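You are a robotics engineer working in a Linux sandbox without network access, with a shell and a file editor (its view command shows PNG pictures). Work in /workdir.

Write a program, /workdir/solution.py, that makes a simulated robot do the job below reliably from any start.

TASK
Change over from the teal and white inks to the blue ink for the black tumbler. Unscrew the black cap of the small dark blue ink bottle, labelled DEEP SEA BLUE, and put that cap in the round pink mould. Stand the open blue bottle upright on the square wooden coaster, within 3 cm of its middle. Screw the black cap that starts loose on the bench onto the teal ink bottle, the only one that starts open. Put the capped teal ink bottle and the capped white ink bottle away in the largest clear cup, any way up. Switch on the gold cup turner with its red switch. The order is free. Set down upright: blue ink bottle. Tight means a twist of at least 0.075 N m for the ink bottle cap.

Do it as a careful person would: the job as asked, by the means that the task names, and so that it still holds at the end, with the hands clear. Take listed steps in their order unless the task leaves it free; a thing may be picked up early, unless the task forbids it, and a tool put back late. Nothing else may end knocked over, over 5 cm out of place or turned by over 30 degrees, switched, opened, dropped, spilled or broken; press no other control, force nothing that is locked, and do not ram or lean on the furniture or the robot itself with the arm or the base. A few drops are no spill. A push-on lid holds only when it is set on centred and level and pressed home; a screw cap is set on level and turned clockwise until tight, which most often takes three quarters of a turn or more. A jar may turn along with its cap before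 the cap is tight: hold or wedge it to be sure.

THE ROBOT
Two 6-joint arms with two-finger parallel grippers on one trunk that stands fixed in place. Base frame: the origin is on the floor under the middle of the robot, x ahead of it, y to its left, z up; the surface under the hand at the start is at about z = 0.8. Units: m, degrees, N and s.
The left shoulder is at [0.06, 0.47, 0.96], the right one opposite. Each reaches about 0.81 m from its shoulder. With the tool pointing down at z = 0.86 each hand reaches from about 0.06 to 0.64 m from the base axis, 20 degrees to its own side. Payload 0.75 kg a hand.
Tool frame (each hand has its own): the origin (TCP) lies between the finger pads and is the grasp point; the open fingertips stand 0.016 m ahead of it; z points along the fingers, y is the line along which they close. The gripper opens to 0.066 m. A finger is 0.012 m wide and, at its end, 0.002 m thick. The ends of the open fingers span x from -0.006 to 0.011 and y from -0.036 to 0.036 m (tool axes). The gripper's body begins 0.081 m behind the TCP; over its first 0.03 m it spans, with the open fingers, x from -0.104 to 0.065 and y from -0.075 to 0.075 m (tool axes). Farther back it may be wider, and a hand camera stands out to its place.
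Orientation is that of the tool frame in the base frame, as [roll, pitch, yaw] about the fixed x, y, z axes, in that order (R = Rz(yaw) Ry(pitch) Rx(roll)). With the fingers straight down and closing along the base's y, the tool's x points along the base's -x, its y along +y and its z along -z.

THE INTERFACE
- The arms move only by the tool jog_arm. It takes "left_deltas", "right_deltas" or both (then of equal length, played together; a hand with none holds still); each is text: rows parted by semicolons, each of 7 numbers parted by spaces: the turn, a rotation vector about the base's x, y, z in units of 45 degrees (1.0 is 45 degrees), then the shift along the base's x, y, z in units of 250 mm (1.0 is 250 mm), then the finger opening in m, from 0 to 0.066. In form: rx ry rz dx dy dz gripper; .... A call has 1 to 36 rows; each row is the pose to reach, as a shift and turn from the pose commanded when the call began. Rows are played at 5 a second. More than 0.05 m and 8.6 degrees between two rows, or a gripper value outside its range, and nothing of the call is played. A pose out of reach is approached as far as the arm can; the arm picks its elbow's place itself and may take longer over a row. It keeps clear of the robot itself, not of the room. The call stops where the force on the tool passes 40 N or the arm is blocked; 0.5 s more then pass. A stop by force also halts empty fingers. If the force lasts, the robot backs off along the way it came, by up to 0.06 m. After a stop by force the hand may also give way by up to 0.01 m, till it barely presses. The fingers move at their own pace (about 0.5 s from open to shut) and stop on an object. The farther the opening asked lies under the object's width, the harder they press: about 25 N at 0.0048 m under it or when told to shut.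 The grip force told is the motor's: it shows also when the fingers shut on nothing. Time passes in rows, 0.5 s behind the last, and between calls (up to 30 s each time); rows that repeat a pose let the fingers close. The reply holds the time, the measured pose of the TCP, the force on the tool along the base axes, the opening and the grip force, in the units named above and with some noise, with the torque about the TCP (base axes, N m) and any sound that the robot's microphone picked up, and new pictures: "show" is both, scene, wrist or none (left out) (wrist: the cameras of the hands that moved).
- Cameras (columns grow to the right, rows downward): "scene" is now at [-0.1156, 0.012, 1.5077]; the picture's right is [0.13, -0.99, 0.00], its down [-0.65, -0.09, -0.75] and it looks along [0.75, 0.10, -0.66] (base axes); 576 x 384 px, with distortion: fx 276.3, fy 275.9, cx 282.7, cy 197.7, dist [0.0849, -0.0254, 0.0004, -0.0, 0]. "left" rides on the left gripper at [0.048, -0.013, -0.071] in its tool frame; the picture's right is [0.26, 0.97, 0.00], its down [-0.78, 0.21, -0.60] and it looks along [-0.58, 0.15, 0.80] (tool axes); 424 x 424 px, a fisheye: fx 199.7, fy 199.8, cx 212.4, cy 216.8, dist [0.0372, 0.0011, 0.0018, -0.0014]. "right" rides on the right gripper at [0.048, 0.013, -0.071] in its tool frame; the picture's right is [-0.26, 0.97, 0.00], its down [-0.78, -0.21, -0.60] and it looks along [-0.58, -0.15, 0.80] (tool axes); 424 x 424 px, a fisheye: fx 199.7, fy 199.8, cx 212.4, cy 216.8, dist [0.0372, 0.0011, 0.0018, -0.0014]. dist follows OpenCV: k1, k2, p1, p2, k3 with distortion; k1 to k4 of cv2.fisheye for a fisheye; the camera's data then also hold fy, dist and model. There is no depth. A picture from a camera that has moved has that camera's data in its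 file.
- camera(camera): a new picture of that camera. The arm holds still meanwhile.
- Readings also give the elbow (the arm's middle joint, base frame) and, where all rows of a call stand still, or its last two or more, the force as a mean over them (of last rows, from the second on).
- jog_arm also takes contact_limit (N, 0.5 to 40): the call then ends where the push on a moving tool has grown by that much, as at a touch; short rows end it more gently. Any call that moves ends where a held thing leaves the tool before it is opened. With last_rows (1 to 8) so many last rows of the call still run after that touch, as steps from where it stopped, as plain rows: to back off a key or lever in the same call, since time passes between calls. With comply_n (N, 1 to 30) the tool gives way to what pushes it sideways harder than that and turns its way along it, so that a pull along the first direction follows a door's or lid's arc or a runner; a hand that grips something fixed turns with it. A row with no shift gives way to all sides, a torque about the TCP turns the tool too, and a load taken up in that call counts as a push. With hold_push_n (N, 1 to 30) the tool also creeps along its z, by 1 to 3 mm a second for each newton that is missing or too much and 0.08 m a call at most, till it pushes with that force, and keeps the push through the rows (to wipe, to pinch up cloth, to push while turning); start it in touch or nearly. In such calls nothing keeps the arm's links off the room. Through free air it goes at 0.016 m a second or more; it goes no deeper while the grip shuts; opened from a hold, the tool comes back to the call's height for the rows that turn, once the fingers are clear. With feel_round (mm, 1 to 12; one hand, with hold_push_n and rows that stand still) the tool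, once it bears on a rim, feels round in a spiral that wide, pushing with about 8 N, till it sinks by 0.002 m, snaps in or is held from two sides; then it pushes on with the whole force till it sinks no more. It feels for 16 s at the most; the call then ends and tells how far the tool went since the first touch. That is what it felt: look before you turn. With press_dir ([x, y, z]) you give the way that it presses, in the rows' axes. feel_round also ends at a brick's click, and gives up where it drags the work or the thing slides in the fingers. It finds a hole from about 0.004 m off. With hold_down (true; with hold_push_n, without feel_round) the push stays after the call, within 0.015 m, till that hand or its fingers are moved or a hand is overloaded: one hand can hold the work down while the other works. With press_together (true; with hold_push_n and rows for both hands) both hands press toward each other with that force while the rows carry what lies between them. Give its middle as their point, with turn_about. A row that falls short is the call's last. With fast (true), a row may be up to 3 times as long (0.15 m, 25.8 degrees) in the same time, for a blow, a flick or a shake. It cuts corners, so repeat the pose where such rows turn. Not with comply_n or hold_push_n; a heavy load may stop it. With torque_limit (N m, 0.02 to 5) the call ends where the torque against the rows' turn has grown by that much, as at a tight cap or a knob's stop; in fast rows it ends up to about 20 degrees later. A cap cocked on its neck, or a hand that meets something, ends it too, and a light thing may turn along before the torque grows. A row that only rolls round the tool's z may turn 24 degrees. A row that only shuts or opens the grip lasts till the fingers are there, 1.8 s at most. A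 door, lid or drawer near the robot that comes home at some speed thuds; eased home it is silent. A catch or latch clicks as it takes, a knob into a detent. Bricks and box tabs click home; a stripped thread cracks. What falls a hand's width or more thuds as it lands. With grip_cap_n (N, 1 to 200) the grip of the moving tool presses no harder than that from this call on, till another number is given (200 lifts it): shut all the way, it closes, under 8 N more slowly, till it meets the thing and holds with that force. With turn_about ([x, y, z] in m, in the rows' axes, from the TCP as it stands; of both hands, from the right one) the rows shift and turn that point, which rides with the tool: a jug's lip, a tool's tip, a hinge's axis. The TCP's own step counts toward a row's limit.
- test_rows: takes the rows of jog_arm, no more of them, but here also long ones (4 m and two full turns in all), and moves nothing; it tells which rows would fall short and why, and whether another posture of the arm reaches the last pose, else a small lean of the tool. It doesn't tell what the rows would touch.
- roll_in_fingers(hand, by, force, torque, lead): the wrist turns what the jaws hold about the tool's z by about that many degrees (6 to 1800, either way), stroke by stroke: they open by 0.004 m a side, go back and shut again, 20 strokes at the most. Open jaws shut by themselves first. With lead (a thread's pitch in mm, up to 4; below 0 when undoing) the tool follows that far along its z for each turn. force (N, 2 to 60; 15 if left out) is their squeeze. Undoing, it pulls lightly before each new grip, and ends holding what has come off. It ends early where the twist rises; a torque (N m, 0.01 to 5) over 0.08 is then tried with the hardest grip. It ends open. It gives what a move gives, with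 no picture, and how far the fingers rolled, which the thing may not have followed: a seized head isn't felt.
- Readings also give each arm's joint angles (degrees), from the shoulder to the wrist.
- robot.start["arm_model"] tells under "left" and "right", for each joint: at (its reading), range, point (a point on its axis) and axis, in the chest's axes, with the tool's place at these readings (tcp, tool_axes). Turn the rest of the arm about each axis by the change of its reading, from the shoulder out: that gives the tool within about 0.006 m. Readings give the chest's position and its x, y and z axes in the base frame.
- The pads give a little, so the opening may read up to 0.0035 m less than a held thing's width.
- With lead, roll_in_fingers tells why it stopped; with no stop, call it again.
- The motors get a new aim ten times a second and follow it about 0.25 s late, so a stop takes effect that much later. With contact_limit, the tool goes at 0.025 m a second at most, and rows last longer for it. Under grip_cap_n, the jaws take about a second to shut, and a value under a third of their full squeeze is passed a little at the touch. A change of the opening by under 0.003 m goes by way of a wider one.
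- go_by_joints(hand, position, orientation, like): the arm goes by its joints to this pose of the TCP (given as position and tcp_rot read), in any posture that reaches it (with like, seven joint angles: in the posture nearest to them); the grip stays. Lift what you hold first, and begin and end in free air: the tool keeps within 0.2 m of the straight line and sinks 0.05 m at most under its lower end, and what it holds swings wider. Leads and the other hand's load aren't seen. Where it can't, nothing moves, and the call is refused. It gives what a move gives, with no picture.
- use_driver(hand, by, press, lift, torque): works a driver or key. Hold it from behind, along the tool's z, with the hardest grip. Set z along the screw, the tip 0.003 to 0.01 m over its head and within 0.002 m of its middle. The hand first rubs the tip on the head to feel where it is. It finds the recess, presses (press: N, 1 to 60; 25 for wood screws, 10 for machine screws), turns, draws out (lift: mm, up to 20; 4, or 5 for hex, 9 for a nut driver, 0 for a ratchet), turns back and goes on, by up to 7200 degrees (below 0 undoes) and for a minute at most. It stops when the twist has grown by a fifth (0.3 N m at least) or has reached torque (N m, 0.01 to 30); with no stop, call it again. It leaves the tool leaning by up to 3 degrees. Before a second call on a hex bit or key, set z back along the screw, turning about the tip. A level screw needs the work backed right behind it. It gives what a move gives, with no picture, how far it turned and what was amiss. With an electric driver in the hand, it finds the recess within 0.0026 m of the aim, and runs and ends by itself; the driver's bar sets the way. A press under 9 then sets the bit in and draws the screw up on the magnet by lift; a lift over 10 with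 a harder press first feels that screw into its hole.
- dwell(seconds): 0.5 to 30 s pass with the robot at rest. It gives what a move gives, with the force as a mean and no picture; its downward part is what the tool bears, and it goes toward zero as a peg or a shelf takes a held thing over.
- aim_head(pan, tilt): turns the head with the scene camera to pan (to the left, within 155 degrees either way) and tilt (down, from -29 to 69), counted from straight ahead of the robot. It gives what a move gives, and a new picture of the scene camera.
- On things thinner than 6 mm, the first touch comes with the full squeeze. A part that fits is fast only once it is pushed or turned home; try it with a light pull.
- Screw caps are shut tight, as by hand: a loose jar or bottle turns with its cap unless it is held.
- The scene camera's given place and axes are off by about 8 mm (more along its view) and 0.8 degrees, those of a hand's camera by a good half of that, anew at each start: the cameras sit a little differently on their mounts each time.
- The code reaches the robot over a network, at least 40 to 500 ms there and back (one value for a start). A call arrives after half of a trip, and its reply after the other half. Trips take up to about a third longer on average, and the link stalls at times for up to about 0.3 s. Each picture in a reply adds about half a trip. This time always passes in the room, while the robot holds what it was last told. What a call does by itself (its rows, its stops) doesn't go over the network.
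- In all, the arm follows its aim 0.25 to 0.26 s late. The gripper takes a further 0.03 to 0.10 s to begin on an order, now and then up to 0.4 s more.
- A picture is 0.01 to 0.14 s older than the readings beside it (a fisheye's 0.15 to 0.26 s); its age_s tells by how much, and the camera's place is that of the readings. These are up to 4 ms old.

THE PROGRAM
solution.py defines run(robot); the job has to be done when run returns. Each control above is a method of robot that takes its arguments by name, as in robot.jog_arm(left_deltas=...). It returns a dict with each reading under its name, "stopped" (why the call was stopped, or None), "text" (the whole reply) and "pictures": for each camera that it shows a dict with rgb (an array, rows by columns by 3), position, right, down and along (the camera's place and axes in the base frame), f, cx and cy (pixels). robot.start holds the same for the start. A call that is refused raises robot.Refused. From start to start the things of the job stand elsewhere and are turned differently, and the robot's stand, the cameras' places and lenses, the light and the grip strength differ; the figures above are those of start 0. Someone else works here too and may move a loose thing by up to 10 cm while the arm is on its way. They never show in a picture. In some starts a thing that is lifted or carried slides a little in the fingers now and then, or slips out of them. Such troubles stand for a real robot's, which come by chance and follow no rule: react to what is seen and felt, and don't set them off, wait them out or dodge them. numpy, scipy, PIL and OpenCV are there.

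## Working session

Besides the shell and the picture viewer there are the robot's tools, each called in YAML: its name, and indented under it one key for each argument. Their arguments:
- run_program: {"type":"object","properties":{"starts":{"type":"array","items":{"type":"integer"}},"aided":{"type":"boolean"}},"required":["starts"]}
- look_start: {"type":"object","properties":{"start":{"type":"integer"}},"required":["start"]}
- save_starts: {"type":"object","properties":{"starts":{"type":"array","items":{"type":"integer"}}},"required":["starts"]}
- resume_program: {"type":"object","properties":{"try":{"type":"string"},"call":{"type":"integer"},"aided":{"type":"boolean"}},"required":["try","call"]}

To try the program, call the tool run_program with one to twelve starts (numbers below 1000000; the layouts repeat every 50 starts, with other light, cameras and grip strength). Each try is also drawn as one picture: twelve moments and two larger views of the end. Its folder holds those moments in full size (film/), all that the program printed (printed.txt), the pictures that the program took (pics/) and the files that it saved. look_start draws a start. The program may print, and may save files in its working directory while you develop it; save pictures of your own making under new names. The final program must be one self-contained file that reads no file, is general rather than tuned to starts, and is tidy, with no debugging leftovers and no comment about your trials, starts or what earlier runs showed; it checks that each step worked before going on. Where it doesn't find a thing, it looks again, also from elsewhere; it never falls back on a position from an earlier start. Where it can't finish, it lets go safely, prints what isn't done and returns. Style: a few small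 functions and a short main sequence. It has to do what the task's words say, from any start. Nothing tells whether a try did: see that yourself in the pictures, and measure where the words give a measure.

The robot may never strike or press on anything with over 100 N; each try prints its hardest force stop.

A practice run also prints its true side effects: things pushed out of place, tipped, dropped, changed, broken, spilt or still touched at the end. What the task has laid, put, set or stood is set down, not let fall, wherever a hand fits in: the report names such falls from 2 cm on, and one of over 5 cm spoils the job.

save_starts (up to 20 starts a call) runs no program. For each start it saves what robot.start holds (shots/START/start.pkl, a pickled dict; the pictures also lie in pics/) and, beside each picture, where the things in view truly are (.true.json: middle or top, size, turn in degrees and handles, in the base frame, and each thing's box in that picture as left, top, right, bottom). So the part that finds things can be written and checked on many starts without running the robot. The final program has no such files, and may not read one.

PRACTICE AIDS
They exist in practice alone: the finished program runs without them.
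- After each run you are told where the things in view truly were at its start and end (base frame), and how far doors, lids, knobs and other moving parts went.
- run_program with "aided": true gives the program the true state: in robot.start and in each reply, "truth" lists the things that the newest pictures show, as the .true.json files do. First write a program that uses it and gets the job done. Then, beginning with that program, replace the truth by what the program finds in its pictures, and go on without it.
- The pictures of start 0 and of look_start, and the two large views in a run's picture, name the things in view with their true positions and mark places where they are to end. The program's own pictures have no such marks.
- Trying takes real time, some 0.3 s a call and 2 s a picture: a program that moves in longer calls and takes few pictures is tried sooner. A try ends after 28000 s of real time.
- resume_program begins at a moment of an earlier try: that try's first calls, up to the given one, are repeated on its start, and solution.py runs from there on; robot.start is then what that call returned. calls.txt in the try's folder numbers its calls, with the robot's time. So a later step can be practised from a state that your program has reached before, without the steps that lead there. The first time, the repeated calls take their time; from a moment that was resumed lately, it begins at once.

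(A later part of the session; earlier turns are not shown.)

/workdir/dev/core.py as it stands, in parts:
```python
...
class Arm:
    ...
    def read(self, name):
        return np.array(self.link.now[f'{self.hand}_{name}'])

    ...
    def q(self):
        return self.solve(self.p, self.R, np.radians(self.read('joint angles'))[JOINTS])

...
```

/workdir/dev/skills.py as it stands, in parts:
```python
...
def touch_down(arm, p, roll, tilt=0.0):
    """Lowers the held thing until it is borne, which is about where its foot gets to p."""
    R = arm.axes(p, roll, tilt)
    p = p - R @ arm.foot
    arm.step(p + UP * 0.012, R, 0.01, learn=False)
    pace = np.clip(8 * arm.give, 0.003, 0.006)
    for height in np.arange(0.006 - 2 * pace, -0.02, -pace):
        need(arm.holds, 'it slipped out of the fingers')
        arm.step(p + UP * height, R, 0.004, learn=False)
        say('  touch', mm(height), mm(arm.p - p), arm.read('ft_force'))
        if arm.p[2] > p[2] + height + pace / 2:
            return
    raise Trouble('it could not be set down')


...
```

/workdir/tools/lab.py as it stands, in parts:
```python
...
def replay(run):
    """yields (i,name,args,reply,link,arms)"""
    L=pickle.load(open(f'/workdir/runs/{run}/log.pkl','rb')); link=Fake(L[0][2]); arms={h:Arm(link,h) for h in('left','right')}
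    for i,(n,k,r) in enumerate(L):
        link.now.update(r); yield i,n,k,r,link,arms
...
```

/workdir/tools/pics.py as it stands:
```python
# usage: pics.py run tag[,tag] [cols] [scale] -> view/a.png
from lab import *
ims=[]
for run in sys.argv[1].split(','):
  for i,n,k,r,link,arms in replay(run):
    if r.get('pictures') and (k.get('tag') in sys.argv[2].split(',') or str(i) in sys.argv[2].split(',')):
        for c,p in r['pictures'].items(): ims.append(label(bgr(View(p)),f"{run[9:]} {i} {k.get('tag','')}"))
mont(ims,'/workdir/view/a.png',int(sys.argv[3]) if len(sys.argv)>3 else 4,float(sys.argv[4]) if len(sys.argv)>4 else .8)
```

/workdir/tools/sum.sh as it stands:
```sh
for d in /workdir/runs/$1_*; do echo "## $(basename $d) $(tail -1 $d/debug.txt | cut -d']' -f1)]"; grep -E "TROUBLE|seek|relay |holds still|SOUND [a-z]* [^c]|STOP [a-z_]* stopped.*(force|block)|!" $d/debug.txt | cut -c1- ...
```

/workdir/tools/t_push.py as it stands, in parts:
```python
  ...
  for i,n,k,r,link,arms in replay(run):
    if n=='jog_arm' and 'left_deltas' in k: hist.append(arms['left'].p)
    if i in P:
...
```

run_program:
  starts: [27,28,29,21,25,0,7,9]
  aided: true

```text
start 27: the program ran to its end; ended at 543 s after 341 calls; force stops 0; side effects: none; picture: runs/028_start27/film.png
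truly, at the start (base frame, m): blue ink bottle middle [0.3, -0.2, 0.843], turned -90.0 degrees; coaster mould middle [0.37, -0.388, 0.807], turned -157.0 degrees; wooden coaster middle [0.433, -0.226, 0.806], turned 97.0 degrees; teal ink bottle middle [0.292, -0.139, 0.843], turned 147.0 degrees; large mixing cup middle [0.402, 0.241, 0.845], turned 151.0 degrees; white ink bottle middle [0.3, 0.15, 0.843], turned -90.0 degrees; turner switch middle [0.65, 0.154, 0.941], turned to -12.0 degrees (shut -12.0, open 12.0); ink bottle cap middle [0.3, 0.15, 0.873], turned -90.0 degrees; ink bottle cap middle [0.3, -0.2, 0.873], turned -90.0 degrees; ink bottle cap middle [0.32, 0.03, 0.817], turned -90.0 degrees
truly, at the end (base frame, m): blue ink bottle middle [0.434, -0.219, 0.855], turned -31.0 degrees; coaster mould middle [0.37, -0.388, 0.807], turned -157.0 degrees; wooden coaster middle [0.433, -0.226, 0.806], turned 97.0 degrees; teal ink bottle middle [0.417, 0.254, 0.847], turned 124.0 degrees; large mixing cup middle [0.406, 0.241, 0.845], turned 150.0 degrees; white ink bottle middle [0.399, 0.228, 0.847], turned -77.0 degrees; turner switch middle [0.651, 0.154, 0.941], turned to 12.0 degrees (shut -12.0, open 12.0); ink bottle cap middle [0.372, -0.378, 0.821], turned 174.0 degrees; ink bottle cap middle [0.417, 0.254, 0.877], turned -116.0 degrees; ink bottle cap middle [0.399, 0.228, 0.877], turned -77.0 degrees; sponge middle [0.52, 0.51, 0.816]; mixing cup middle [0.525, 0.355, 0.833], turned -108.0 degrees; used cup middle [0.5, 0.625, 0.833], turned -110.0 degrees; ink bottle cap middle [0.597, -0.473, 0.873], turned -89.0 degrees; ink bottle cap middle [0.595, -0.529, 0.873], turned -69.0 degrees; ink bottle cap middle [0.596, -0.579, 0.873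], turned -91.0 degrees
truly, parts that move: turner switch turns from -12 (shut) to 12 (open) degrees: -12 at the start, -12 to 12 on the way, 12 at the end; drive socket turns from 0 (shut) to 360 (open) degrees: 0 at the start, 0 to 81.4 on the way, 81.4 at the end; kitchen scale tare button slides from 0 (shut) to 2 (open) mm: -0 at the start, -0 to -0 on the way, -0 at the end
loosen_blue_cap: it slid in the fingers

start 28: the program ran to its end; ended at 406 s after 284 calls; force stops 0; side effects: none; picture: runs/028_start28/film.png
truly, at the start (base frame, m): blue ink bottle middle [0.3, -0.1, 0.843], turned -90.0 degrees; coaster mould middle [0.352, -0.345, 0.807], turned -86.0 degrees; wooden coaster middle [0.43, -0.108, 0.806], turned 118.0 degrees; teal ink bottle middle [0.439, 0.183, 0.843], turned 35.0 degrees; large mixing cup middle [0.392, 0.279, 0.845], turned -87.0 degrees; white ink bottle middle [0.3, 0.25, 0.843], turned -90.0 degrees; turner switch middle [0.65, 0.254, 0.941], turned to -12.0 degrees (shut -12.0, open 12.0); ink bottle cap middle [0.3, 0.25, 0.873], turned -90.0 degrees; ink bottle cap middle [0.32, 0.13, 0.817], turned -90.0 degrees; ink bottle cap middle [0.596, -0.479, 0.873], turned -91.0 degrees; ink bottle cap middle [0.596, -0.429, 0.873], turned -69.0 degrees; mixing cup middle [0.515, 0.37, 0.833], turned -94.0 degrees; ink bottle cap middle [0.597, -0.373, 0.873], turned -89.0 degrees; yellow ink bottle middle [0.596, -0.479, 0.843], turned -91.0 degrees; orange ink bottle middle [0.596, -0.429, 0.843], turned -69.0 degrees
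truly, at the end (base frame, m): blue ink bottle middle [0.428, -0.11, 0.855], turned -35.0 degrees; coaster mould middle [0.353, -0.345, 0.807], turned -87.0 degrees; wooden coaster middle [0.43, -0.108, 0.806], turned 118.0 degrees; teal ink bottle middle [0.408, 0.287, 0.847], turned -23.0 degrees; large mixing cup middle [0.399, 0.276, 0.845], turned -93.0 degrees; white ink bottle middle [0.392, 0.261, 0.847], turned -86.0 degrees; turner switch middle [0.65, 0.254, 0.941], turned to 12.0 degrees (shut -12.0, open 12.0); ink bottle cap middle [0.408, 0.287, 0.877], turned -132.0 degrees; ink bottle cap middle [0.342, -0.342, 0.821], turned 157.0 degrees; ink bottle cap middle [0.392, 0.261, 0.877], turned -86.0 degrees; mixing cup middle [0.525, 0.455, 0.833], turned -108.0 degrees; mixing cup middle [0.515, 0.37, 0.833], turned -94.0 degrees; ink bottle cap middle [0.596, -0.479, 0.873], turned -91.0 degrees; ink bottle cap middle [0.596, -0.429, 0.873], turned -69.0 degrees; sponge middle [0.52, 0.61, 0.816]; ink bottle cap middle [0.597, -0.373, 0.873], turned -89.0 degrees
truly, parts that move: turner switch turns from -12 (shut) to 12 (open) degrees: -12 at the start, -12 to 12 on the way, 12 at the end; drive socket turns from 0 (shut) to 360 (open) degrees: 0 at the start, 0 to 80.8 on the way, 80.8 at the end

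start 29: the program ran to its end; ended at 696 s after 421 calls; force stops 0; side effects: none; picture: runs/028_start29/film.png
truly, at the start (base frame, m): blue ink bottle middle [0.3, -0.1, 0.843], turned -90.0 degrees; coaster mould middle [0.258, -0.376, 0.807], turned 34.0 degrees; wooden coaster middle [0.411, -0.31, 0.806], turned -61.0 degrees; teal ink bottle middle [0.336, 0.039, 0.843], turned -36.0 degrees; large mixing cup middle [0.405, 0.179, 0.845], turned -149.0 degrees; white ink bottle middle [0.3, 0.25, 0.843], turned -90.0 degrees; turner switch middle [0.65, 0.254, 0.941], turned to -12.0 degrees (shut -12.0, open 12.0); ink bottle cap middle [0.3, 0.25, 0.873], turned -90.0 degrees; ink bottle cap middle [0.32, 0.13, 0.817], turned -90.0 degrees; ink bottle cap middle [0.3, -0.1, 0.873], turned -90.0 degrees; ink bottle cap middle [0.596, -0.479, 0.873], turned -91.0 degrees; ink bottle cap middle [0.596, -0.429, 0.873], turned -69.0 degrees; ink bottle cap middle [0.597, -0.373, 0.873], turned -89.0 degrees; drive socket middle [0.65, 0.203, 0.896], turned to 0.0 degrees (shut 0.0, open 360.0); mixing cup middle [0.515, 0.37, 0.833], turned -94.0 degrees; yellow ink bottle middle [0.596, -0.479, 0.843], turned -91.0 degrees
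truly, at the end (base frame, m): blue ink bottle middle [0.415, -0.319, 0.855], turned 132.0 degrees; coaster mould middle [0.258, -0.376, 0.807], turned 34.0 degrees; wooden coaster middle [0.412, -0.31, 0.806], turned -61.0 degrees; teal ink bottle middle [0.425, 0.187, 0.847], turned -83.0 degrees; large mixing cup middle [0.413, 0.176, 0.845], turned -152.0 degrees; white ink bottle middle [0.403, 0.165, 0.847], turned -94.0 degrees; turner switch middle [0.65, 0.254, 0.941], turned to 12.0 degrees (shut -12.0, open 12.0); mixing cup middle [0.525, 0.455, 0.833], turned -108.0 degrees; mixing cup middle [0.515, 0.37, 0.833], turned -94.0 degrees; ink bottle cap middle [0.596, -0.479, 0.873], turned -91.0 degrees; ink bottle cap middle [0.596, -0.429, 0.873], turned -69.0 degrees; ink bottle cap middle [0.425, 0.187, 0.877], turned -72.0 degrees; sponge middle [0.52, 0.61, 0.816]; ink bottle cap middle [0.597, -0.373, 0.873], turned -89.0 degrees; ink bottle cap middle [0.403, 0.165, 0.877], turned -94.0 degrees; yellow ink bottle middle [0.596, -0.479, 0.843], turned -91.0 degrees
truly, parts that move: turner switch turns from -12 (shut) to 12 (open) degrees: -12 at the start, -12 to 12 on the way, 12 at the end; drive socket turns from 0 (shut) to 360 (open) degrees: 0 at the start, 0 to 80.8 on the way, 80.8 at the end; dial turns from 0 (shut) to 355 (open) degrees: 0 at the start, 0 to 0 on the way, 0 at the end
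put_blue_cap_in_mould: it slid in the fingers
put_blue_cap_in_mould: it was not found
put_blue_cap_in_mould: it was not found
put_blue_cap_in_mould: it was not found
put_blue_cap_in_mould: it was not found
put_blue_cap_in_mould: it was not found
put_blue_cap_in_mould: it was not found
not done: put blue cap in mould

start 21: the program ran to its end; ended at 473 s after 309 calls; force stops 0; side effects: none; picture: runs/028_start21/film.png
truly, at the start (base frame, m): blue ink bottle middle [0.3, -0.2, 0.843], turned -90.0 degrees; coaster mould middle [0.295, -0.441, 0.807], turned -163.0 degrees; wooden coaster middle [0.393, -0.224, 0.806], turned 75.0 degrees; teal ink bottle middle [0.444, -0.041, 0.843], turned 45.0 degrees; large mixing cup middle [0.434, 0.069, 0.845], turned -127.0 degrees; white ink bottle middle [0.3, 0.15, 0.843], turned -90.0 degrees; turner switch middle [0.65, 0.154, 0.941], turned to -12.0 degrees (shut -12.0, open 12.0); ink bottle cap middle [0.3, 0.15, 0.873], turned -90.0 degrees; ink bottle cap middle [0.3, -0.2, 0.873], turned -90.0 degrees; ink bottle cap middle [0.32, 0.03, 0.817], turned -90.0 degrees; mixing cup middle [0.515, 0.27, 0.833], turned -94.0 degrees
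truly, at the end (base frame, m): blue ink bottle middle [0.397, -0.221, 0.855], turned -70.0 degrees; coaster mould middle [0.297, -0.437, 0.807], turned -163.0 degrees; wooden coaster middle [0.394, -0.224, 0.806], turned 75.0 degrees; teal ink bottle middle [0.45, 0.076, 0.847], turned 20.0 degrees; large mixing cup middle [0.438, 0.066, 0.845], turned -127.0 degrees; white ink bottle middle [0.429, 0.056, 0.847], turned -89.0 degrees; turner switch middle [0.651, 0.154, 0.941], turned to 12.0 degrees (shut -12.0, open 12.0); ink bottle cap middle [0.3, -0.438, 0.821], turned 126.0 degrees; sponge middle [0.52, 0.51, 0.816]; mixing cup middle [0.525, 0.355, 0.833], turned -108.0 degrees; used cup middle [0.5, 0.625, 0.833], turned -110.0 degrees; ink bottle cap middle [0.597, -0.473, 0.873], turned -89.0 degrees; ink bottle cap middle [0.595, -0.529, 0.873], turned -69.0 degrees; ink bottle cap middle [0.596, -0.579, 0.873], turned -91.0 degrees; mixing cup middle [0.515, 0.27, 0.833], turned -94.0 degrees; red ink bottle middle [0.597, -0.473, 0.843], turned -89.0 degrees
truly, parts that move: turner switch turns from -12 (shut) to 12 (open) degrees: -12 at the start, -12 to 12 on the way, 12 at the end; drive socket turns from 0 (shut) to 360 (open) degrees: 0 at the start, 0 to 80.8 on the way, 80.8 at the end; kitchen scale tare button slides from 0 (shut) to 2 (open) mm: -0 at the start, -0 to -0 on the way, -0 at the end

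start 25: the program ran to its end; ended at 446 s after 271 calls; force stops 0; side effects: none; picture: runs/028_start25/film.png
truly, at the start (base frame, m): blue ink bottle middle [0.3, -0.1, 0.843], turned -90.0 degrees; coaster mould middle [0.27, -0.368, 0.807], turned -75.0 degrees; wooden coaster middle [0.423, -0.123, 0.806], turned -79.0 degrees; teal ink bottle middle [0.295, 0.034, 0.843], turned 74.0 degrees; large mixing cup middle [0.448, 0.15, 0.845], turned 3.0 degrees; white ink bottle middle [0.3, 0.25, 0.843], turned -90.0 degrees; turner switch middle [0.65, 0.254, 0.941], turned to -12.0 degrees (shut -12.0, open 12.0); ink bottle cap middle [0.3, 0.25, 0.873], turned -90.0 degrees; ink bottle cap middle [0.32, 0.13, 0.817], turned -90.0 degrees; ink bottle cap middle [0.596, -0.479, 0.873], turned -91.0 degrees; ink bottle cap middle [0.596, -0.429, 0.873], turned -69.0 degrees; ink bottle cap middle [0.3, -0.1, 0.873], turned -90.0 degrees; ink bottle cap middle [0.597, -0.373, 0.873], turned -89.0 degrees; mixing cup middle [0.515, 0.37, 0.833], turned -94.0 degrees; yellow ink bottle middle [0.596, -0.479, 0.843], turned -91.0 degrees; drive socket middle [0.65, 0.203, 0.896], turned to 0.0 degrees (shut 0.0, open 360.0)
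truly, at the end (base frame, m): blue ink bottle middle [0.425, -0.128, 0.855], turned -23.0 degrees; coaster mould middle [0.271, -0.367, 0.807], turned -75.0 degrees; wooden coaster middle [0.423, -0.123, 0.806], turned -79.0 degrees; teal ink bottle middle [0.463, 0.16, 0.847], turned 30.0 degrees; large mixing cup middle [0.453, 0.147, 0.845], turned 0.0 degrees; white ink bottle middle [0.442, 0.137, 0.847], turned -92.0 degrees; turner switch middle [0.65, 0.254, 0.941], turned to 12.0 degrees (shut -12.0, open 12.0); ink bottle cap middle [0.258, -0.372, 0.821], turned 157.0 degrees; mixing cup middle [0.525, 0.455, 0.833], turned -108.0 degrees; mixing cup middle [0.515, 0.37, 0.833], turned -94.0 degrees; ink bottle cap middle [0.596, -0.479, 0.873], turned -91.0 degrees; ink bottle cap middle [0.596, -0.429, 0.873], turned -69.0 degrees; sponge middle [0.52, 0.61, 0.816]; ink bottle cap middle [0.597, -0.373, 0.873], turned -89.0 degrees; yellow ink bottle middle [0.596, -0.479, 0.843], turned -91.0 degrees; orange ink bottle middle [0.596, -0.429, 0.843], turned -69.0 degrees
truly, parts that move: turner switch turns from -12 (shut) to 12 (open) degrees: -12 at the start, -12 to 12 on the way, 12 at the end; drive socket turns from 0 (shut) to 360 (open) degrees: 0 at the start, 0 to 88.3 on the way, 88.3 at the end

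start 0: the program ran to its end; ended at 483 s after 302 calls; force stops 0; side effects: none; picture: runs/028_start0/film.png
truly, at the start (base frame, m): blue ink bottle middle [0.35, -0.1, 0.843], turned -90.0 degrees; coaster mould middle [0.326, -0.243, 0.807], turned -90.0 degrees; wooden coaster middle [0.474, -0.162, 0.806], turned -152.0 degrees; teal ink bottle middle [0.326, -0.028, 0.843], turned -60.0 degrees; large mixing cup middle [0.461, 0.237, 0.845], turned 61.0 degrees; white ink bottle middle [0.35, 0.25, 0.843], turned -90.0 degrees; turner switch middle [0.7, 0.254, 0.941], turned to -12.0 degrees (shut -12.0, open 12.0); ink bottle cap middle [0.35, 0.25, 0.873], turned -90.0 degrees; ink bottle cap middle [0.37, 0.13, 0.817], turned -90.0 degrees; ink bottle cap middle [0.35, -0.1, 0.873], turned -90.0 degrees
truly, at the end (base frame, m): blue ink bottle middle [0.473, -0.168, 0.855], turned -41.0 degrees; coaster mould middle [0.326, -0.243, 0.807], turned -90.0 degrees; wooden coaster middle [0.474, -0.162, 0.806], turned -152.0 degrees; teal ink bottle middle [0.475, 0.249, 0.847], turned -83.0 degrees; large mixing cup middle [0.467, 0.236, 0.845], turned 61.0 degrees; white ink bottle middle [0.462, 0.221, 0.847], turned -82.0 degrees; turner switch middle [0.7, 0.254, 0.941], turned to 12.0 degrees (shut -12.0, open 12.0); ink bottle cap middle [0.475, 0.249, 0.877], turned -145.0 degrees; ink bottle cap middle [0.322, -0.25, 0.821], turned -164.0 degrees; ink bottle cap middle [0.462, 0.221, 0.877], turned -82.0 degrees; mixing cup middle [0.575, 0.455, 0.833], turned -108.0 degrees; mixing cup middle [0.565, 0.37, 0.833], turned -94.0 degrees; sponge middle [0.57, 0.61, 0.816]; ink bottle cap middle [0.646, -0.479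, 0.873], turned -91.0 degrees; ink bottle cap middle [0.646, -0.429, 0.873], turned -69.0 degrees; ink bottle cap middle [0.647, -0.373, 0.873], turned -89.0 degrees
truly, parts that move: turner switch turns from -12 (shut) to 12 (open) degrees: -12 at the start, -12 to 12 on the way, 12 at the end; drive socket turns from 0 (shut) to 360 (open) degrees: 0 at the start, 0 to 82.4 on the way, 82.4 at the end

start 7: the program ran to its end; ended at 457 s after 312 calls; force stops 0; side effects: none; picture: runs/028_start7/film.png
truly, at the start (base frame, m): blue ink bottle middle [0.35, -0.1, 0.843], turned -90.0 degrees; coaster mould middle [0.344, -0.287, 0.807], turned 3.0 degrees; wooden coaster middle [0.483, -0.137, 0.806], turned -118.0 degrees; teal ink bottle middle [0.473, 0.063, 0.843], turned 167.0 degrees; large mixing cup middle [0.455, 0.376, 0.845], turned -30.0 degrees; white ink bottle middle [0.35, 0.25, 0.843], turned -90.0 degrees; turner switch middle [0.7, 0.254, 0.941], turned to -12.0 degrees (shut -12.0, open 12.0); ink bottle cap middle [0.35, 0.25, 0.873], turned -90.0 degrees; ink bottle cap middle [0.37, 0.13, 0.817], turned -90.0 degrees
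truly, at the end (base frame, m): blue ink bottle middle [0.484, -0.137, 0.855], turned -28.0 degrees; coaster mould middle [0.344, -0.287, 0.807], turned 3.0 degrees; wooden coaster middle [0.483, -0.136, 0.806], turned -118.0 degrees; teal ink bottle middle [0.466, 0.388, 0.847], turned 140.0 degrees; large mixing cup middle [0.461, 0.374, 0.845], turned -27.0 degrees; white ink bottle middle [0.458, 0.36, 0.847], turned -58.0 degrees; turner switch middle [0.7, 0.254, 0.941], turned to 12.0 degrees (shut -12.0, open 12.0); ink bottle cap middle [0.466, 0.388, 0.877], turned -59.0 degrees; ink bottle cap middle [0.458, 0.36, 0.877], turned -58.0 degrees; ink bottle cap middle [0.335, -0.288, 0.821], turned -169.0 degrees; mixing cup middle [0.575, 0.455, 0.833], turned -108.0 degrees; mixing cup middle [0.565, 0.37, 0.833], turned -94.0 degrees; sponge middle [0.57, 0.61, 0.816]; ink bottle cap middle [0.646, -0.479, 0.873], turned -91.0 degrees; ink bottle cap middle [0.646, -0.429, 0.873], turned -69.0 degrees; ink bottle cap middle [0.647, -0.373, 0.873], turned -89.0 degrees
truly, parts that move: turner switch turns from -12 (shut) to 12 (open) degrees: -12 at the start, -12 to 12 on the way, 12 at the end; drive socket turns from 0 (shut) to 360 (open) degrees: 0 at the start, 0 to 81.7 on the way, 81.7 at the end; kitchen scale tare button slides from 0 (shut) to 2 (open) mm: -0 at the start, -0 to -0 on the way, -0 at the end

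start 9: the program ran to its end; ended at 655 s after 373 calls; force stops 0; side effects: none; picture: runs/028_start9/film.png
truly, at the start (base frame, m): blue ink bottle middle [0.3, -0.15, 0.843], turned -90.0 degrees; coaster mould middle [0.264, -0.413, 0.807], turned 25.0 degrees; wooden coaster middle [0.411, -0.261, 0.806], turned 3.0 degrees; teal ink bottle middle [0.407, -0.116, 0.843], turned 42.0 degrees; large mixing cup middle [0.388, 0.257, 0.845], turned 71.0 degrees; white ink bottle middle [0.3, 0.2, 0.843], turned -90.0 degrees; turner switch middle [0.65, 0.204, 0.941], turned to -12.0 degrees (shut -12.0, open 12.0); ink bottle cap middle [0.3, -0.15, 0.873], turned -90.0 degrees; ink bottle cap middle [0.3, 0.2, 0.873], turned -90.0 degrees; ink bottle cap middle [0.32, 0.08, 0.817], turned -90.0 degrees
truly, at the end (base frame, m): blue ink bottle middle [0.415, -0.259, 0.855], turned -45.0 degrees; coaster mould middle [0.265, -0.408, 0.807], turned 25.0 degrees; wooden coaster middle [0.412, -0.261, 0.806], turned 3.0 degrees; teal ink bottle middle [0.405, 0.267, 0.847], turned 31.0 degrees; large mixing cup middle [0.396, 0.256, 0.845], turned 64.0 degrees; white ink bottle middle [0.388, 0.243, 0.847], turned -89.0 degrees; turner switch middle [0.651, 0.204, 0.941], turned to 12.0 degrees (shut -12.0, open 12.0); ink bottle cap middle [0.27, -0.409, 0.821], turned 168.0 degrees; ink bottle cap middle [0.405, 0.267, 0.877], turned -8.0 degrees; ink bottle cap middle [0.388, 0.243, 0.877], turned -89.0 degrees; mixing cup middle [0.525, 0.405, 0.833], turned -108.0 degrees; sponge middle [0.52, 0.56, 0.816]; mixing cup middle [0.515, 0.32, 0.833], turned -94.0 degrees; ink bottle cap middle [0.595, -0.479, 0.873], turned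 -69.0 degrees; ink bottle cap middle [0.597, -0.423, 0.873], turned -89.0 degrees; ink bottle cap middle [0.596, -0.529, 0.873], turned -91.0 degrees
truly, parts that move: turner switch turns from -12 (shut) to 12 (open) degrees: -12 at the start, -12 to 12 on the way, 12 at the end; drive socket turns from 0 (shut) to 360 (open) degrees: 0 at the start, 0 to 92.5 on the way, 92.5 at the end; kitchen scale tare button slides from 0 (shut) to 2 (open) mm: -0 at the start, -0 to -0 on the way, -0 at the end
put_cap_on_teal: the cap caught on the neck
```

```bash
cd /workdir; sh tools/sum.sh 028 160; echo; sed -n '/===== open_blue_on_coaster/,/===== put_cap_on_teal/p' runs/028_start29/debug.txt | grep -vE "track|search" | cut -c1-200 | head -60; echo; sed -n '/===== loosen/,/===== open_blue/p' runs/028_start27/debug.txt | grep -vE "track|search" | cut -c1-200
```

```text
## 028_start0 [299 475s]
[168 263s] relay left 0.0 [ 0.327  -0.0252  0.7999] [0.31   0.01   0.7999] True
h 0.48 h 0.99 row 7 
## 028_start21 [306 466s]
[164 241s] relay right 7.0 [ 0.4454 -0.0389  0.8002] [ 0.27   -0.01    0.8002] True
h 0.56 h 0.98 row 8 
## 028_start25 [268 438s]
h 0.4 h 0.95 row 7 
## 028_start27 [338 535s]
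[71 104s] TROUBLE it slid in the fingers
[196 304s] relay right 0.0 [ 0.2919 -0.1422  0.8   ] [ 0.24 -0.02  0.8 ] True
h 0.66 h 0.98 row 7 
## 028_start28 [281 399s]
h 0.56 h 0.98 row 7 
## 028_start29 [418 688s]
[131 204s] TROUBLE it slid in the fingers
[147 230s] SOUND heard thud
[165 266s] seek failed cap [0.3293 0.0323 0.8   ]
[173 282s] seek failed cap [0.4345 0.1649 0.8   ]
[173 282s] TROUBLE it was not found
[185 303s] seek failed cap [0.3249 0.0347 0.8   ]
[198 326s] seek failed cap [0.4259 0.1737 0.8   ]
[198 326s] TROUBLE it was not found
[210 346s] seek failed cap [0.3269 0.0335 0.8   ]
[218 362s] seek failed cap [0.4324 0.1699 0.8   ]
[218 362s] TROUBLE it was not found
[230 383s] seek failed cap [0.325  0.0347 0.8   ]
[243 406s] seek failed cap [0.4282 0.1722 0.8   ]
[243 406s] TROUBLE it was not found
[255 426s] seek failed cap [0.3267 0.0324 0.8   ]
[263 442s] seek failed cap [0.4302 0.1668 0.8   ]
[263 442s] TROUBLE it was not found
[275 462s] seek failed cap [0.323  0.0336 0.8   ]
[283 479s] seek failed cap [0.4289 0.1762 0.8   ]
[283 479s] TROUBLE it was not found
[286 479s] NOT DONE! put_blue_cap_in_mould
h 0.85 h 0.9 row 8 
## 028_start7 [309 449s]
[169 241s] relay left 0.0 [0.4737 0.0649 0.8006] [0.44   0.11   0.8006] True
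h 0.55 h 0.98 row 7 
## 028_start9 [370 647s]
[163 276s] relay right 0.0 [ 0.4104 -0.1177  0.7979] [0.29   0.     0.7979] True
[225 386s] TROUBLE the cap caught on the neck
h 0.63 h 0.98 row 7 

[99 148s] ===== open_blue_on_coaster
[105 161s] above [ 0.4173 -0.3097  0.812 ] 0.94
[109 167s]   over [1.3 2.1 0. ] 0.61
[112 172s]   touch -6.0 [-4.9 -0.1 -3.7] [-0.6  0.3  3. ]
[113 175s]   touch -12.0 [-2.2  0.4 -3.9] [ 0.8 -0.1 10.4]
[114 175s] stood | tcp [ 0.412 -0.312  0.883] roll 158 w 0.0178 Fz 10.4 Mz 0.12 | blue  [0.42, -0.304, 0.856] tilt 6 yaw -66 cap [4, 1, 31] tilt 6 rel 265 in coaster [0.411, -0.31, 0.806]
[116 177s] pressed | tcp [ 0.409 -0.314  0.882] roll 158 w 0.0175 Fz 16.8 Mz 0.0 | blue  [0.419, -0.305, 0.855] tilt 3 yaw -65 cap [2, 0, 32] tilt 3 rel 265 in coaster [0.411, -0.31, 0.806]
[118 181s] unscrewed | tcp [ 0.409 -0.318  0.884] roll -171 w 0.0178 Fz 18.4 Mz -0.12 | blue  [0.423, -0.319, 0.856] tilt 10 yaw 151 cap [1, 4, 33] tilt 4 rel 21 in coaster [0.412, -0.31, 0.806]
[122 186s] hangs 0.85
[123 186s] lifted | tcp [ 0.406 -0.32   0.924] roll -171 w 0.0174 Fz -3.2 Mz -0.01 | blue  [0.415, -0.319, 0.855] tilt 0 yaw 132 cap [7, 2, 73] tilt 5 rel 40 in coaster [0.412, -0.31, 0.806]
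[125 189s] stands [ 2.4 -9.1  0. ] 0.85
[125 189s] ===== put_blue_cap_in_mould
[131 204s] TROUBLE it slid in the fingers
[132 204s] then | tcp [0.301 0.47  1.116] roll -0 w 0.066 Fz 0.7 Mz 0.02 |
[133 204s] then | tcp [ 0.371 -0.328  0.974] roll -160 w 0.0173 Fz 0.7 Mz 0.11 | blue  [0.415, -0.319, 0.855] tilt 0 yaw 132 cap [-27, -10, 125] tilt 5 rel 31 in coaster [0.412, -0.31, 0.806]
[134 204s] ===== put_blue_cap_in_mould
[145 227s]   touch -6.0 [ 201.7 -115.7  103.5] [-1.  -2.3 -8.3]
[147 230s] SOUND heard thud
[165 266s] seek failed cap [0.3293 0.0323 0.8   ]
[173 282s] seek failed cap [0.4345 0.1649 0.8   ]
[173 282s] TROUBLE it was not found
[174 282s] then | tcp [0.434 0.167 0.927] roll -90 w 0.066 Fz -1.5 Mz -0.04 | white [0.396, 0.163, 0.847] tilt 0 yaw -93 cap [0, 0, 30] tilt 0 rel 0 in cup [0.407, 0.174, 0.845]
[175 282s] then | tcp [ 0.303 -0.47   1.114] roll -0 w 0.0658 Fz 2.7 Mz 0.02 |
[176 282s] ===== put_blue_cap_in_mould
[185 303s] seek failed cap [0.3249 0.0347 0.8   ]
[198 326s] locate [0.3962 0.1654 0.8576] seen lean [-0.9  3.6 -0. ] score 0.85 mark 0.98 body 0.63 cap ('true', [-0.2, -2.4])
[198 326s] seek failed cap [0.4259 0.1737 0.8   ]
[198 326s] TROUBLE it was not found
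[199 326s] then | tcp [0.391 0.184 0.932] roll -0 w 0.066 Fz -1.7 Mz 0.0 | white [0.396, 0.163, 0.847] tilt 0 yaw -93 cap [0, 0, 30] tilt 0 rel 0 in cup [0.407, 0.174, 0.845]
[200 326s] then | tcp [ 0.303 -0.47   1.114] roll -0 w 0.0658 Fz 1.7 Mz 0.06 |
[201 326s] ===== put_blue_cap_in_mould
[210 346s] seek failed cap [0.3269 0.0335 0.8   ]
[218 362s] seek failed cap [0.4324 0.1699 0.8   ]
[218 362s] TROUBLE it was not found
[219 362s] then | tcp [0.432 0.17  0.93 ] roll -90 w 0.066 Fz 1.3 Mz -0.03 | white [0.396, 0.163, 0.847] tilt 0 yaw -93 cap [0, 0, 30] tilt 0 rel 0 in cup [0.407, 0.174, 0.845]
[220 362s] then | tcp [ 0.303 -0.469  1.114] roll -0 w 0.0658 Fz 2.3 Mz 0.06 |
[221 362s] ===== put_blue_cap_in_mould
[230 383s] seek failed cap [0.325  0.0347 0.8   ]
[243 406s] locate [0.3967 0.1653 0.8578] seen lean [-0.7  4.  -0. ] score 0.83 mark 0.99 body 0.63 cap ('true', [-0.7, -2.3])
[243 406s] seek failed cap [0.4282 0.1722 0.8   ]
[243 406s] TROUBLE it was not found
[244 406s] then | tcp [0.391 0.185 0.932] roll 0 w 0.066 Fz -6.2 Mz -0.01 | white [0.396, 0.163, 0.847] tilt 0 yaw -93 cap [0, 0, 30] tilt 0 rel 0 in cup [0.407, 0.174, 0.845]
[245 406s] then | tcp [ 0.303 -0.47   1.115] roll -0 w 0.0658 Fz 0.8 Mz 0.03 |
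[246 406s] ===== put_blue_cap_in_mould
[255 426s] seek failed cap [0.3267 0.0324 0.8   ]
[263 442s] seek failed cap [0.4302 0.1668 0.8   ]
[263 442s] TROUBLE it was not found
[264 442s] then | tcp [0.43  0.168 0.93 ] roll -90 w 0.066 Fz -1.3 Mz -0.02 | white [0.396, 0.163, 0.847] tilt 0 yaw -93 cap [0, 0, 30] tilt 0 rel 0 in cup [0.407, 0.174, 0.845]
[265 442s] then | tcp [ 0.303 -0.47   1.115] roll -0 w 0.0658 Fz 2.2 Mz 0.04 |
[266 442s] ===== put_blue_cap_in_mould
[275 462s] seek failed cap [0.323  0.0336 0.8   ]
[283 479s] seek failed cap [0.4289 0.1762 0.8   ]
[283 479s] TROUBLE it was not found
[284 479s] then | tcp [0.429 0.175 0.929] roll -90 w 0.066 Fz -0.5 Mz -0.01 | white [0.396, 0.163, 0.847] tilt 0 yaw -93 cap [0, 0, 30] tilt 0 rel 0 in cup [0.407, 0.174, 0.845]
[285 479s] then | tcp [ 0.303 -0.469  1.114] roll -0 w 0.0658 Fz 0.7 Mz 0.03 |
[286 479s] NOT DONE! put_blue_cap_in_mould
[289 486s] ===== put_cap_on_teal

[48 69s] ===== loosen_blue_cap
[56 82s] locate [ 0.2972 -0.2016  0.7973] seen lean [0.  1.2 0. ] score 0.78 mark 0.77 body 0.96 dark ('true', [2.8, 1.6])
[66 95s] take dark roll 130 width 0.0204 foot [ 2.3  0.  73.4] force 26.8
[67 95s] taken | tcp [ 0.298 -0.204  0.873] roll 129 w 0.0204 Fz 0.2 Mz 0.02 | blue  [0.3, -0.2, 0.843] tilt 0 yaw -90 cap [0, 0, 30] tilt 0 rel 0
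[71 104s] TROUBLE it slid in the fingers
[72 104s] then | tcp [0.302 0.47  1.115] roll -0 w 0.0337 Fz 0.6 Mz -0.04 |
[73 104s] then | tcp [ 0.42  -0.12   1.046] roll 120 w 0.0098 Fz -10.7 Mz -0.03 | blue  [0.422, -0.119, 0.994] tilt 2 yaw -80 cap [-1, 1, 30] tilt 2 rel 0
[74 104s] ===== loosen_blue_cap
[80 118s]   touch -6.0 [2.5 6.  8.9] [ 2.1  4.  25.9]
[96 147s] locate [ 0.2984 -0.2053  0.7963] seen lean [-0.6  1.4  0. ] score 0.73 mark 0.82 body 0.95 dark ('true', [2.6, 1.3])
[106 160s] take dark roll 130 width 0.0198 foot [ 2.7  0.  74.2] force 27.1
[107 160s] taken | tcp [ 0.299 -0.208  0.874] roll 129 w 0.0198 Fz 3.5 Mz -0.03 | blue  [0.301, -0.204, 0.843] tilt 0 yaw -84 cap [0, 0, 30] tilt 0 rel 0
[118 179s] holder seen [-3.6 -1.4 -2.8] [-4.8  0.3 -2. ] 1.0
[123 185s] holder seen [-6.8 -0.  -1.3] [-4.9  2.3 -0.8] 0.89
[128 193s] held 0.0234 | tcp [ 0.422 -0.119  1.041] roll 120 w 0.0198 Fz 3.8 Mz -0.01 | blue  [0.422, -0.117, 1.01] tilt 0 yaw -80 cap [0, 0, 30] tilt 0 rel 0
[131 199s] loosened | tcp [ 0.421 -0.116  1.043] roll -150 w 0.0198 Fz 11.9 Mz -0.06 | blue  [0.422, -0.116, 1.01] tilt 2 yaw -79 cap [1, 1, 32] tilt 2 rel 269
[134 207s] ===== open_blue_on_coaster
```

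```bash
cd /workdir; sed -n '/===== loosen/,/===== open_blue/p' runs/028_start29/debug.txt | cut -c1-200; cd tools; python3 - <<'E'
from lab import *
for i,n,k,r,link,arms in replay('028_start29'):
    if 84<=i<=104 or 124<=i<=150:
        a=arms['right']
        print(i,n,'R' if 'right_deltas' in k else 'L' if 'left_deltas' in k else ' ',a.p,'w',a.width,'F',a.read('ft_force'),'q',a.read('joint angles'),len(k.get('right_deltas','').split(';')),r.get('stopped') or '', [l for l in r.get('text','').split('\n') if 'short' in l or 'reach' in l])
E
python3 pics.py 028_start29 67,68,69,70,71,72,73,74,75,76,77,78,79,80,81,82,83,84,85,86,87,88,89,90,91,92,93,94,95,96,97,114,116,118,123 5 .75
```

```text
[50 70s] ===== loosen_blue_cap
[57 84s] search dark [ 0.2928 -0.098   0.8   ] 0.83
[59 87s] locate [ 0.2982 -0.1009  0.7981] seen lean [2.8 4.5 0.1] score 0.61 mark 0.84 body 0.96 dark ('true', [1.8, 0.9])
[62 91s]   track drift [-1.5  0.7 -3.4] off [  0.6  -1.8 111.8] 0.57
[64 93s]   track drift [-0.6 -2.4 -1.5] off [ 1.6  2.2 88.4] 0.43
[66 95s]   track drift [ 0.  -2.8 -2. ] off [-0.3  1.7 81.6] 0.39
[68 97s]   track drift [ 0.  -0.3 -0.7] off [-0.1 -2.  76.7] 0.48
[70 99s]   track drift [-0.2  0.2  0.5] off [-0.7 -3.2 74.4] 0.5
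[72 101s]   track drift [-0.3 -1.  -0.3] off [ 0.7 -0.9 74.9] 0.45
[73 103s] take dark roll 130 width 0.0204 foot [ 4.6  0.  74.9] force 33.4
[74 103s] taken | tcp [ 0.298 -0.109  0.869] roll 124 w 0.0204 Fz 0.3 Mz 0.02 | blue  [0.297, -0.101, 0.843] tilt 2 yaw -90 cap [1, 1, 30] tilt 2 rel 0
[84 122s] holder seen [ -0.4 -22.5  -5. ] [ 4.1 -0.1 10.3] 0.99
[88 126s] holder seen [ -4.2 -22.3  -1. ] [ 4.6 -0.2  6.8] 0.59
[93 134s] held 0.0234 | tcp [ 0.42  -0.122  1.048] roll 119 w 0.0198 Fz 5.2 Mz 0.01 | blue  [0.418, -0.113, 1.022] tilt 2 yaw -95 cap [1, 1, 30] tilt 2 rel 0
[96 139s] loosened | tcp [ 0.411 -0.114  1.052] roll -150 w 0.0182 Fz 14.0 Mz 0.0 | blue  [0.423, -0.112, 1.023] tilt 5 yaw -96 cap [3, 0, 31] tilt 5 rel 265
[99 148s] ===== open_blue_on_coaster
84 camera   [ 0.4209 -0.1207  1.0501] w 0.02 F [-6.4 -5.1 -3.1] q [ 42.1  31.9   0.   45.4   5.  102.6  65.3] 1  []
85 jog_arm L [ 0.4211 -0.1206  1.0504] w 0.02 F [-3.6 -3.1 -3.2] q [ 42.1  31.9   0.   45.3   5.  102.6  65.3] 1  []
86 camera   [ 0.4211 -0.1206  1.0504] w 0.02 F [-3.6 -3.1 -3.2] q [ 42.1  31.9   0.   45.3   5.  102.6  65.3] 1  []
87 jog_arm R [ 0.4204 -0.1216  1.048 ] w 0.02 F [16.1 13.9  9.8] q [ 42.1  32.    0.   45.7   5.  102.7 119.1] 4  []
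88 camera   [ 0.4204 -0.1216  1.048 ] w 0.02 F [16.1 13.9  9.8] q [ 42.1  32.    0.   45.7   5.  102.7 119.1] 1  []
89 jog_arm L [ 0.4202 -0.1217  1.0478] w 0.02 F [13.4 11.9  6.9] q [ 42.1  31.9   0.   45.8   5.  102.7 119.1] 1  []
90 jog_arm L [ 0.4201 -0.1217  1.0477] w 0.0198 F [11.3 10.1  6.4] q [ 42.1  31.9   0.   45.9   5.  102.7 119.1] 1  []
91 jog_arm L [ 0.42   -0.1218  1.0476] w 0.0198 F [9.8 8.6 5.1] q [ 42.1  31.9   0.   45.9   5.  102.7 119.1] 1  []
92 jog_arm L [ 0.4199 -0.1218  1.0477] w 0.0198 F [9.3 8.5 5.2] q [ 42.1  31.8   0.   46.    5.  102.6 119.1] 1  []
93 camera   [ 0.4199 -0.1218  1.0477] w 0.0198 F [9.3 8.5 5.2] q [ 42.1  31.8   0.   46.    5.  102.6 119.1] 1  []
94 jog_arm R [ 0.4211 -0.1207  1.0499] w 0.0189 F [-11.8 -11.4  -9.6] q [ 42.1  32.    0.   45.3   5.  102.6  70.3] 7  []
95 jog_arm R [ 0.4111 -0.1141  1.0518] w 0.0182 F [17.  19.1 14. ] q [  42.9   31.7    0.    45.5    6.4  103.1 -149.7] 13  []
96 camera   [ 0.4111 -0.1141  1.0518] w 0.0182 F [17.  19.1 14. ] q [  42.9   31.7    0.    45.5    6.4  103.1 -149.7] 1  []
97 jog_arm L [ 0.4144 -0.118   1.0508] w 0.0181 F [14.1 14.   9. ] q [  42.5   31.7    0.    45.7    5.9  103.1 -149.7] 1  []
98 jog_arm L [ 0.4144 -0.1183  1.0506] w 0.0181 F [11.4 11.3  6.5] q [  42.5   31.6    0.    45.8    5.9  103.  -149.7] 1  []
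99 go_by_joints   [ 0.4145 -0.1185  1.0504] w 0.0181 F [8.6 8.  5.4] q [  42.5   31.6    0.    45.9    5.9  103.  -149.8] 1  []
100 jog_arm R [ 0.4141 -0.1187  0.9923] w 0.0181 F [11.5  9.6  2.9] q [  42.6   29.9    0.    59.9    5.6   90.9 -152. ] 7  []
101 jog_arm R [ 0.3679 -0.3362  0.992 ] w 0.0181 F [ 3.5  2.4 -1.7] q [  20.2   -2.5    0.   106.3    5.7   77.  -156.8] 12  []
102 jog_arm R [ 0.367  -0.3357  0.9699] w 0.0181 F [ 0.7  0.3 -2.8] q [  20.4   -1.1    0.   109.1    5.7   73.4 -162. ] 5  []
103 jog_arm R [ 0.3662 -0.3352  0.9718] w 0.0181 F [11.   4.7  2.2] q [  20.5   -1.6    0.   109.3    5.8   73.3 -162. ] 5  []
104 jog_arm R [ 0.3682 -0.3373  0.9725] w 0.0181 F [ 4.8  0.9 -1.1] q [ 20.2  -1.6   0.  109.1   5.4  73.2 164.8] 18  []
124 jog_arm R [ 0.4042 -0.3197  0.9459] w 0.0174 F [ 0.4 -0.5 -4.4] q [  20.8    8.6    0.   101.5    5.5   72.9 -170.7] 7  []
125 camera   [ 0.4042 -0.3197  0.9459] w 0.0174 F [ 0.4 -0.5 -4.4] q [  20.8    8.6    0.   101.5    5.5   72.9 -170.7] 1  []
126 jog_arm R [ 0.402  -0.3199  0.9732] w 0.0174 F [-1.2  0.4 -5.8] q [  20.8    5.2    0.   100.5    5.7   74.9 -175. ] 5  []
127 jog_arm R [ 0.3717 -0.3289  0.9742] w 0.0174 F [15.5  5.3  2.2] q [  21.4    0.1    0.   106.7    5.3   74.8 -175.2] 11  ['right hand out of reach, approached as far as the arm can: row 3 (row 3: joint 6 at its end (1 is at the shoulder); short by 0.027 m and 2.0 degrees)']
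128 jog_arm R [ 0.3697 -0.3291  0.9742] w 0.0174 F [ 7.   3.1 -2.8] q [  21.5   -0.3    0.   107.3    5.1   74.6 -175.2] 13  []
129 jog_arm R [ 0.3695 -0.3287  0.9738] w 0.0174 F [ 7.9  2.7 -2.2] q [  21.6   -0.2    0.   107.2    5.2   74.7 -175.3] 13  []
130 jog_arm R [ 0.3713 -0.3279  0.9743] w 0.0173 F [ 8.   4.4 -1.5] q [  21.6    0.1    0.   106.7    5.2   74.9 -175.3] 13  []
131 jog_arm R [ 0.3711 -0.3277  0.9744] w 0.0173 F [10.3  3.   0.7] q [  21.6    0.1    0.   106.7    5.3   74.9 -160.4] 2  []
132 camera   [ 0.3711 -0.3277  0.9744] w 0.0173 F [10.3  3.   0.7] q [  21.6    0.1    0.   106.7    5.3   74.9 -160.4] 1  []
133 camera   [ 0.3711 -0.3277  0.9744] w 0.0173 F [10.3  3.   0.7] q [  21.6    0.1    0.   106.7    5.3   74.9 -160.4] 1  []
134 camera   [ 0.3711 -0.3277  0.9744] w 0.0173 F [10.3  3.   0.7] q [  21.6    0.1    0.   106.7    5.3   74.9 -160.4] 1  []
135 jog_arm R [ 0.5218 -0.2721  1.0063] w 0.0173 F [-20.5  -9.1  -8.2] q [  21.2   29.8    0.    57.4    5.    92.3 -155.9] 8  []
136 jog_arm R [ 0.5691 -0.2546  1.0102] w 0.0169 F [-13.9  -6.3  -2.6] q [  21.1   52.1    0.    16.     5.5  111.5 -152.1] 13  ['right hand out of reach, approached as far as the arm can: row 2 (row 2: the arm is stretched; short by 0.028 m and 1.0 degrees)']
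137 jog_arm R [ 0.5703 -0.2542  1.013 ] w 0.0169 F [-6.1 -1.5  0.5] q [  21.1   52.8    0.    14.     5.5  112.2 -152. ] 19  ['right hand out of reach, approached as far as the arm can: row 1 (row 1: the arm is stretched; short by 0.043 m and 2.0 degrees)']
138 jog_arm R [ 0.5707 -0.2547  1.013 ] w 0.017 F [-0.7 -0.5  3.1] q [  21.    53.5    0.    12.7    5.5  112.8 -151.9] 21  ['right hand out of reach, approached as far as the arm can: row 1 (row 1: the arm is stretched; short by 0.042 m and 5.0 degrees)']
139 jog_arm R [ 0.571  -0.2558  1.0122] w 0.017 F [-8.1 -3.  -1.3] q [  20.9   52.6    0.    14.5    5.5  112.  -151.9] 21  ['right hand out of reach, approached as far as the arm can: row 1 (row 1: the arm is stretched; short by 0.044 m and 5.0 degrees)']
140 jog_arm R [ 0.5726 -0.2565  1.0036] w 0.017 F [10.5  4.7  3.1] q [  20.8   52.3    0.    17.     5.5  110.4 -152. ] 21  ['right hand out of reach, approached as far as the arm can: row 1 (row 1: the arm is stretched; short by 0.044 m and 5.0 degrees)']
141 jog_arm R [ 0.5708 -0.2573  1.0112] w 0.017 F [-8.9 -4.2 -0.8] q [  21.3   52.8    0.    14.3    3.8  112.4 -125.7] 16  ['right hand out of reach, approached as far as the arm can: row 2 (row 2: the arm is stretched; short by 0.003 m and 11.0 degrees)']
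142 jog_arm R [ 0.5708 -0.2582  1.0109] w 0.017 F [-9.9 -4.1 -0.8] q [  21.4   52.6    0.    14.9    3.4  112.1 -124.9] 36  ['right hand out of reach, approached as far as the arm can: row 1 (row 1: the arm is stretched; short by 0.016 m and 7.0 degrees)']
143 jog_arm R [ 0.4492 -0.1969  0.8987] w 0.0168 F [18.2 11.9 -0.4] q [  33.4   29.7    0.    78.3    4.1   74.9 -175. ] 21  ['right hand out of reach, approached as far as the arm can: row 17 (row 17: joint 6 at its end (1 is at the shoulder); short by 0.007 m and 3.0 degrees)']
144 jog_arm R [ 0.5717 -0.2636  0.9776] w 0.0166 F [-16.   -5.2  -3.4] q [  21.1   55.     0.    16.8    2.6  112.  -121.1] 36  ['right hand out of reach, approached as far as the arm can: row 9 (row 9: the arm is stretched; short by 0.017 m and 6.0 degrees)']
145 jog_arm R [ 0.4987 -0.2267  0.9148] w 0.0165 F [-1.  -2.3 -8.3] q [  27.6   35.5    0.    65.2    3.6   83.8 -153.4] 27  []
146 jog_arm R [ 0.5735 -0.2645  0.9734] w 0.0153 F [-20.6  -7.3  -4. ] q [  20.8   54.6    0.    18.5    2.8  110.6 -120.3] 17  ['right hand out of reach, approached as far as the arm can: row 5 (row 5: the arm is stretched; short by 0.005 m and 2.0 degrees)']
147 jog_arm R [ 0.5744 -0.2648  0.9761] w 0.0284 F [-14.5  -5.3  -1.9] q [  20.8   55.7    0.    15.9    2.8  111.9 -120.2] 4  []
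148 jog_arm R [ 0.5746 -0.2655  0.9722] w 0.0284 F [-12.2  -4.1  -3.1] q [  20.7   55.6    0.    16.7    2.8  111.5 -120. ] 12  ['right hand out of reach, approached as far as the arm can: row 1 (row 1: the arm is stretched; short by 0.019 m and 7.0 degrees)']
149 jog_arm R [ 0.5867 -0.2642  0.9281] w 0.0284 F [24.9  8.6  4.2] q [  19.4   45.6    0.    44.5    5.5   87.2 -121.5] 6  []
150 jog_arm R [ 0.5853 -0.2649  0.9288] w 0.0284 F [-14.8  -6.   -7.6] q [  19.4   45.3    0.    45.     5.5   87.3 -121.6] 6  []
```

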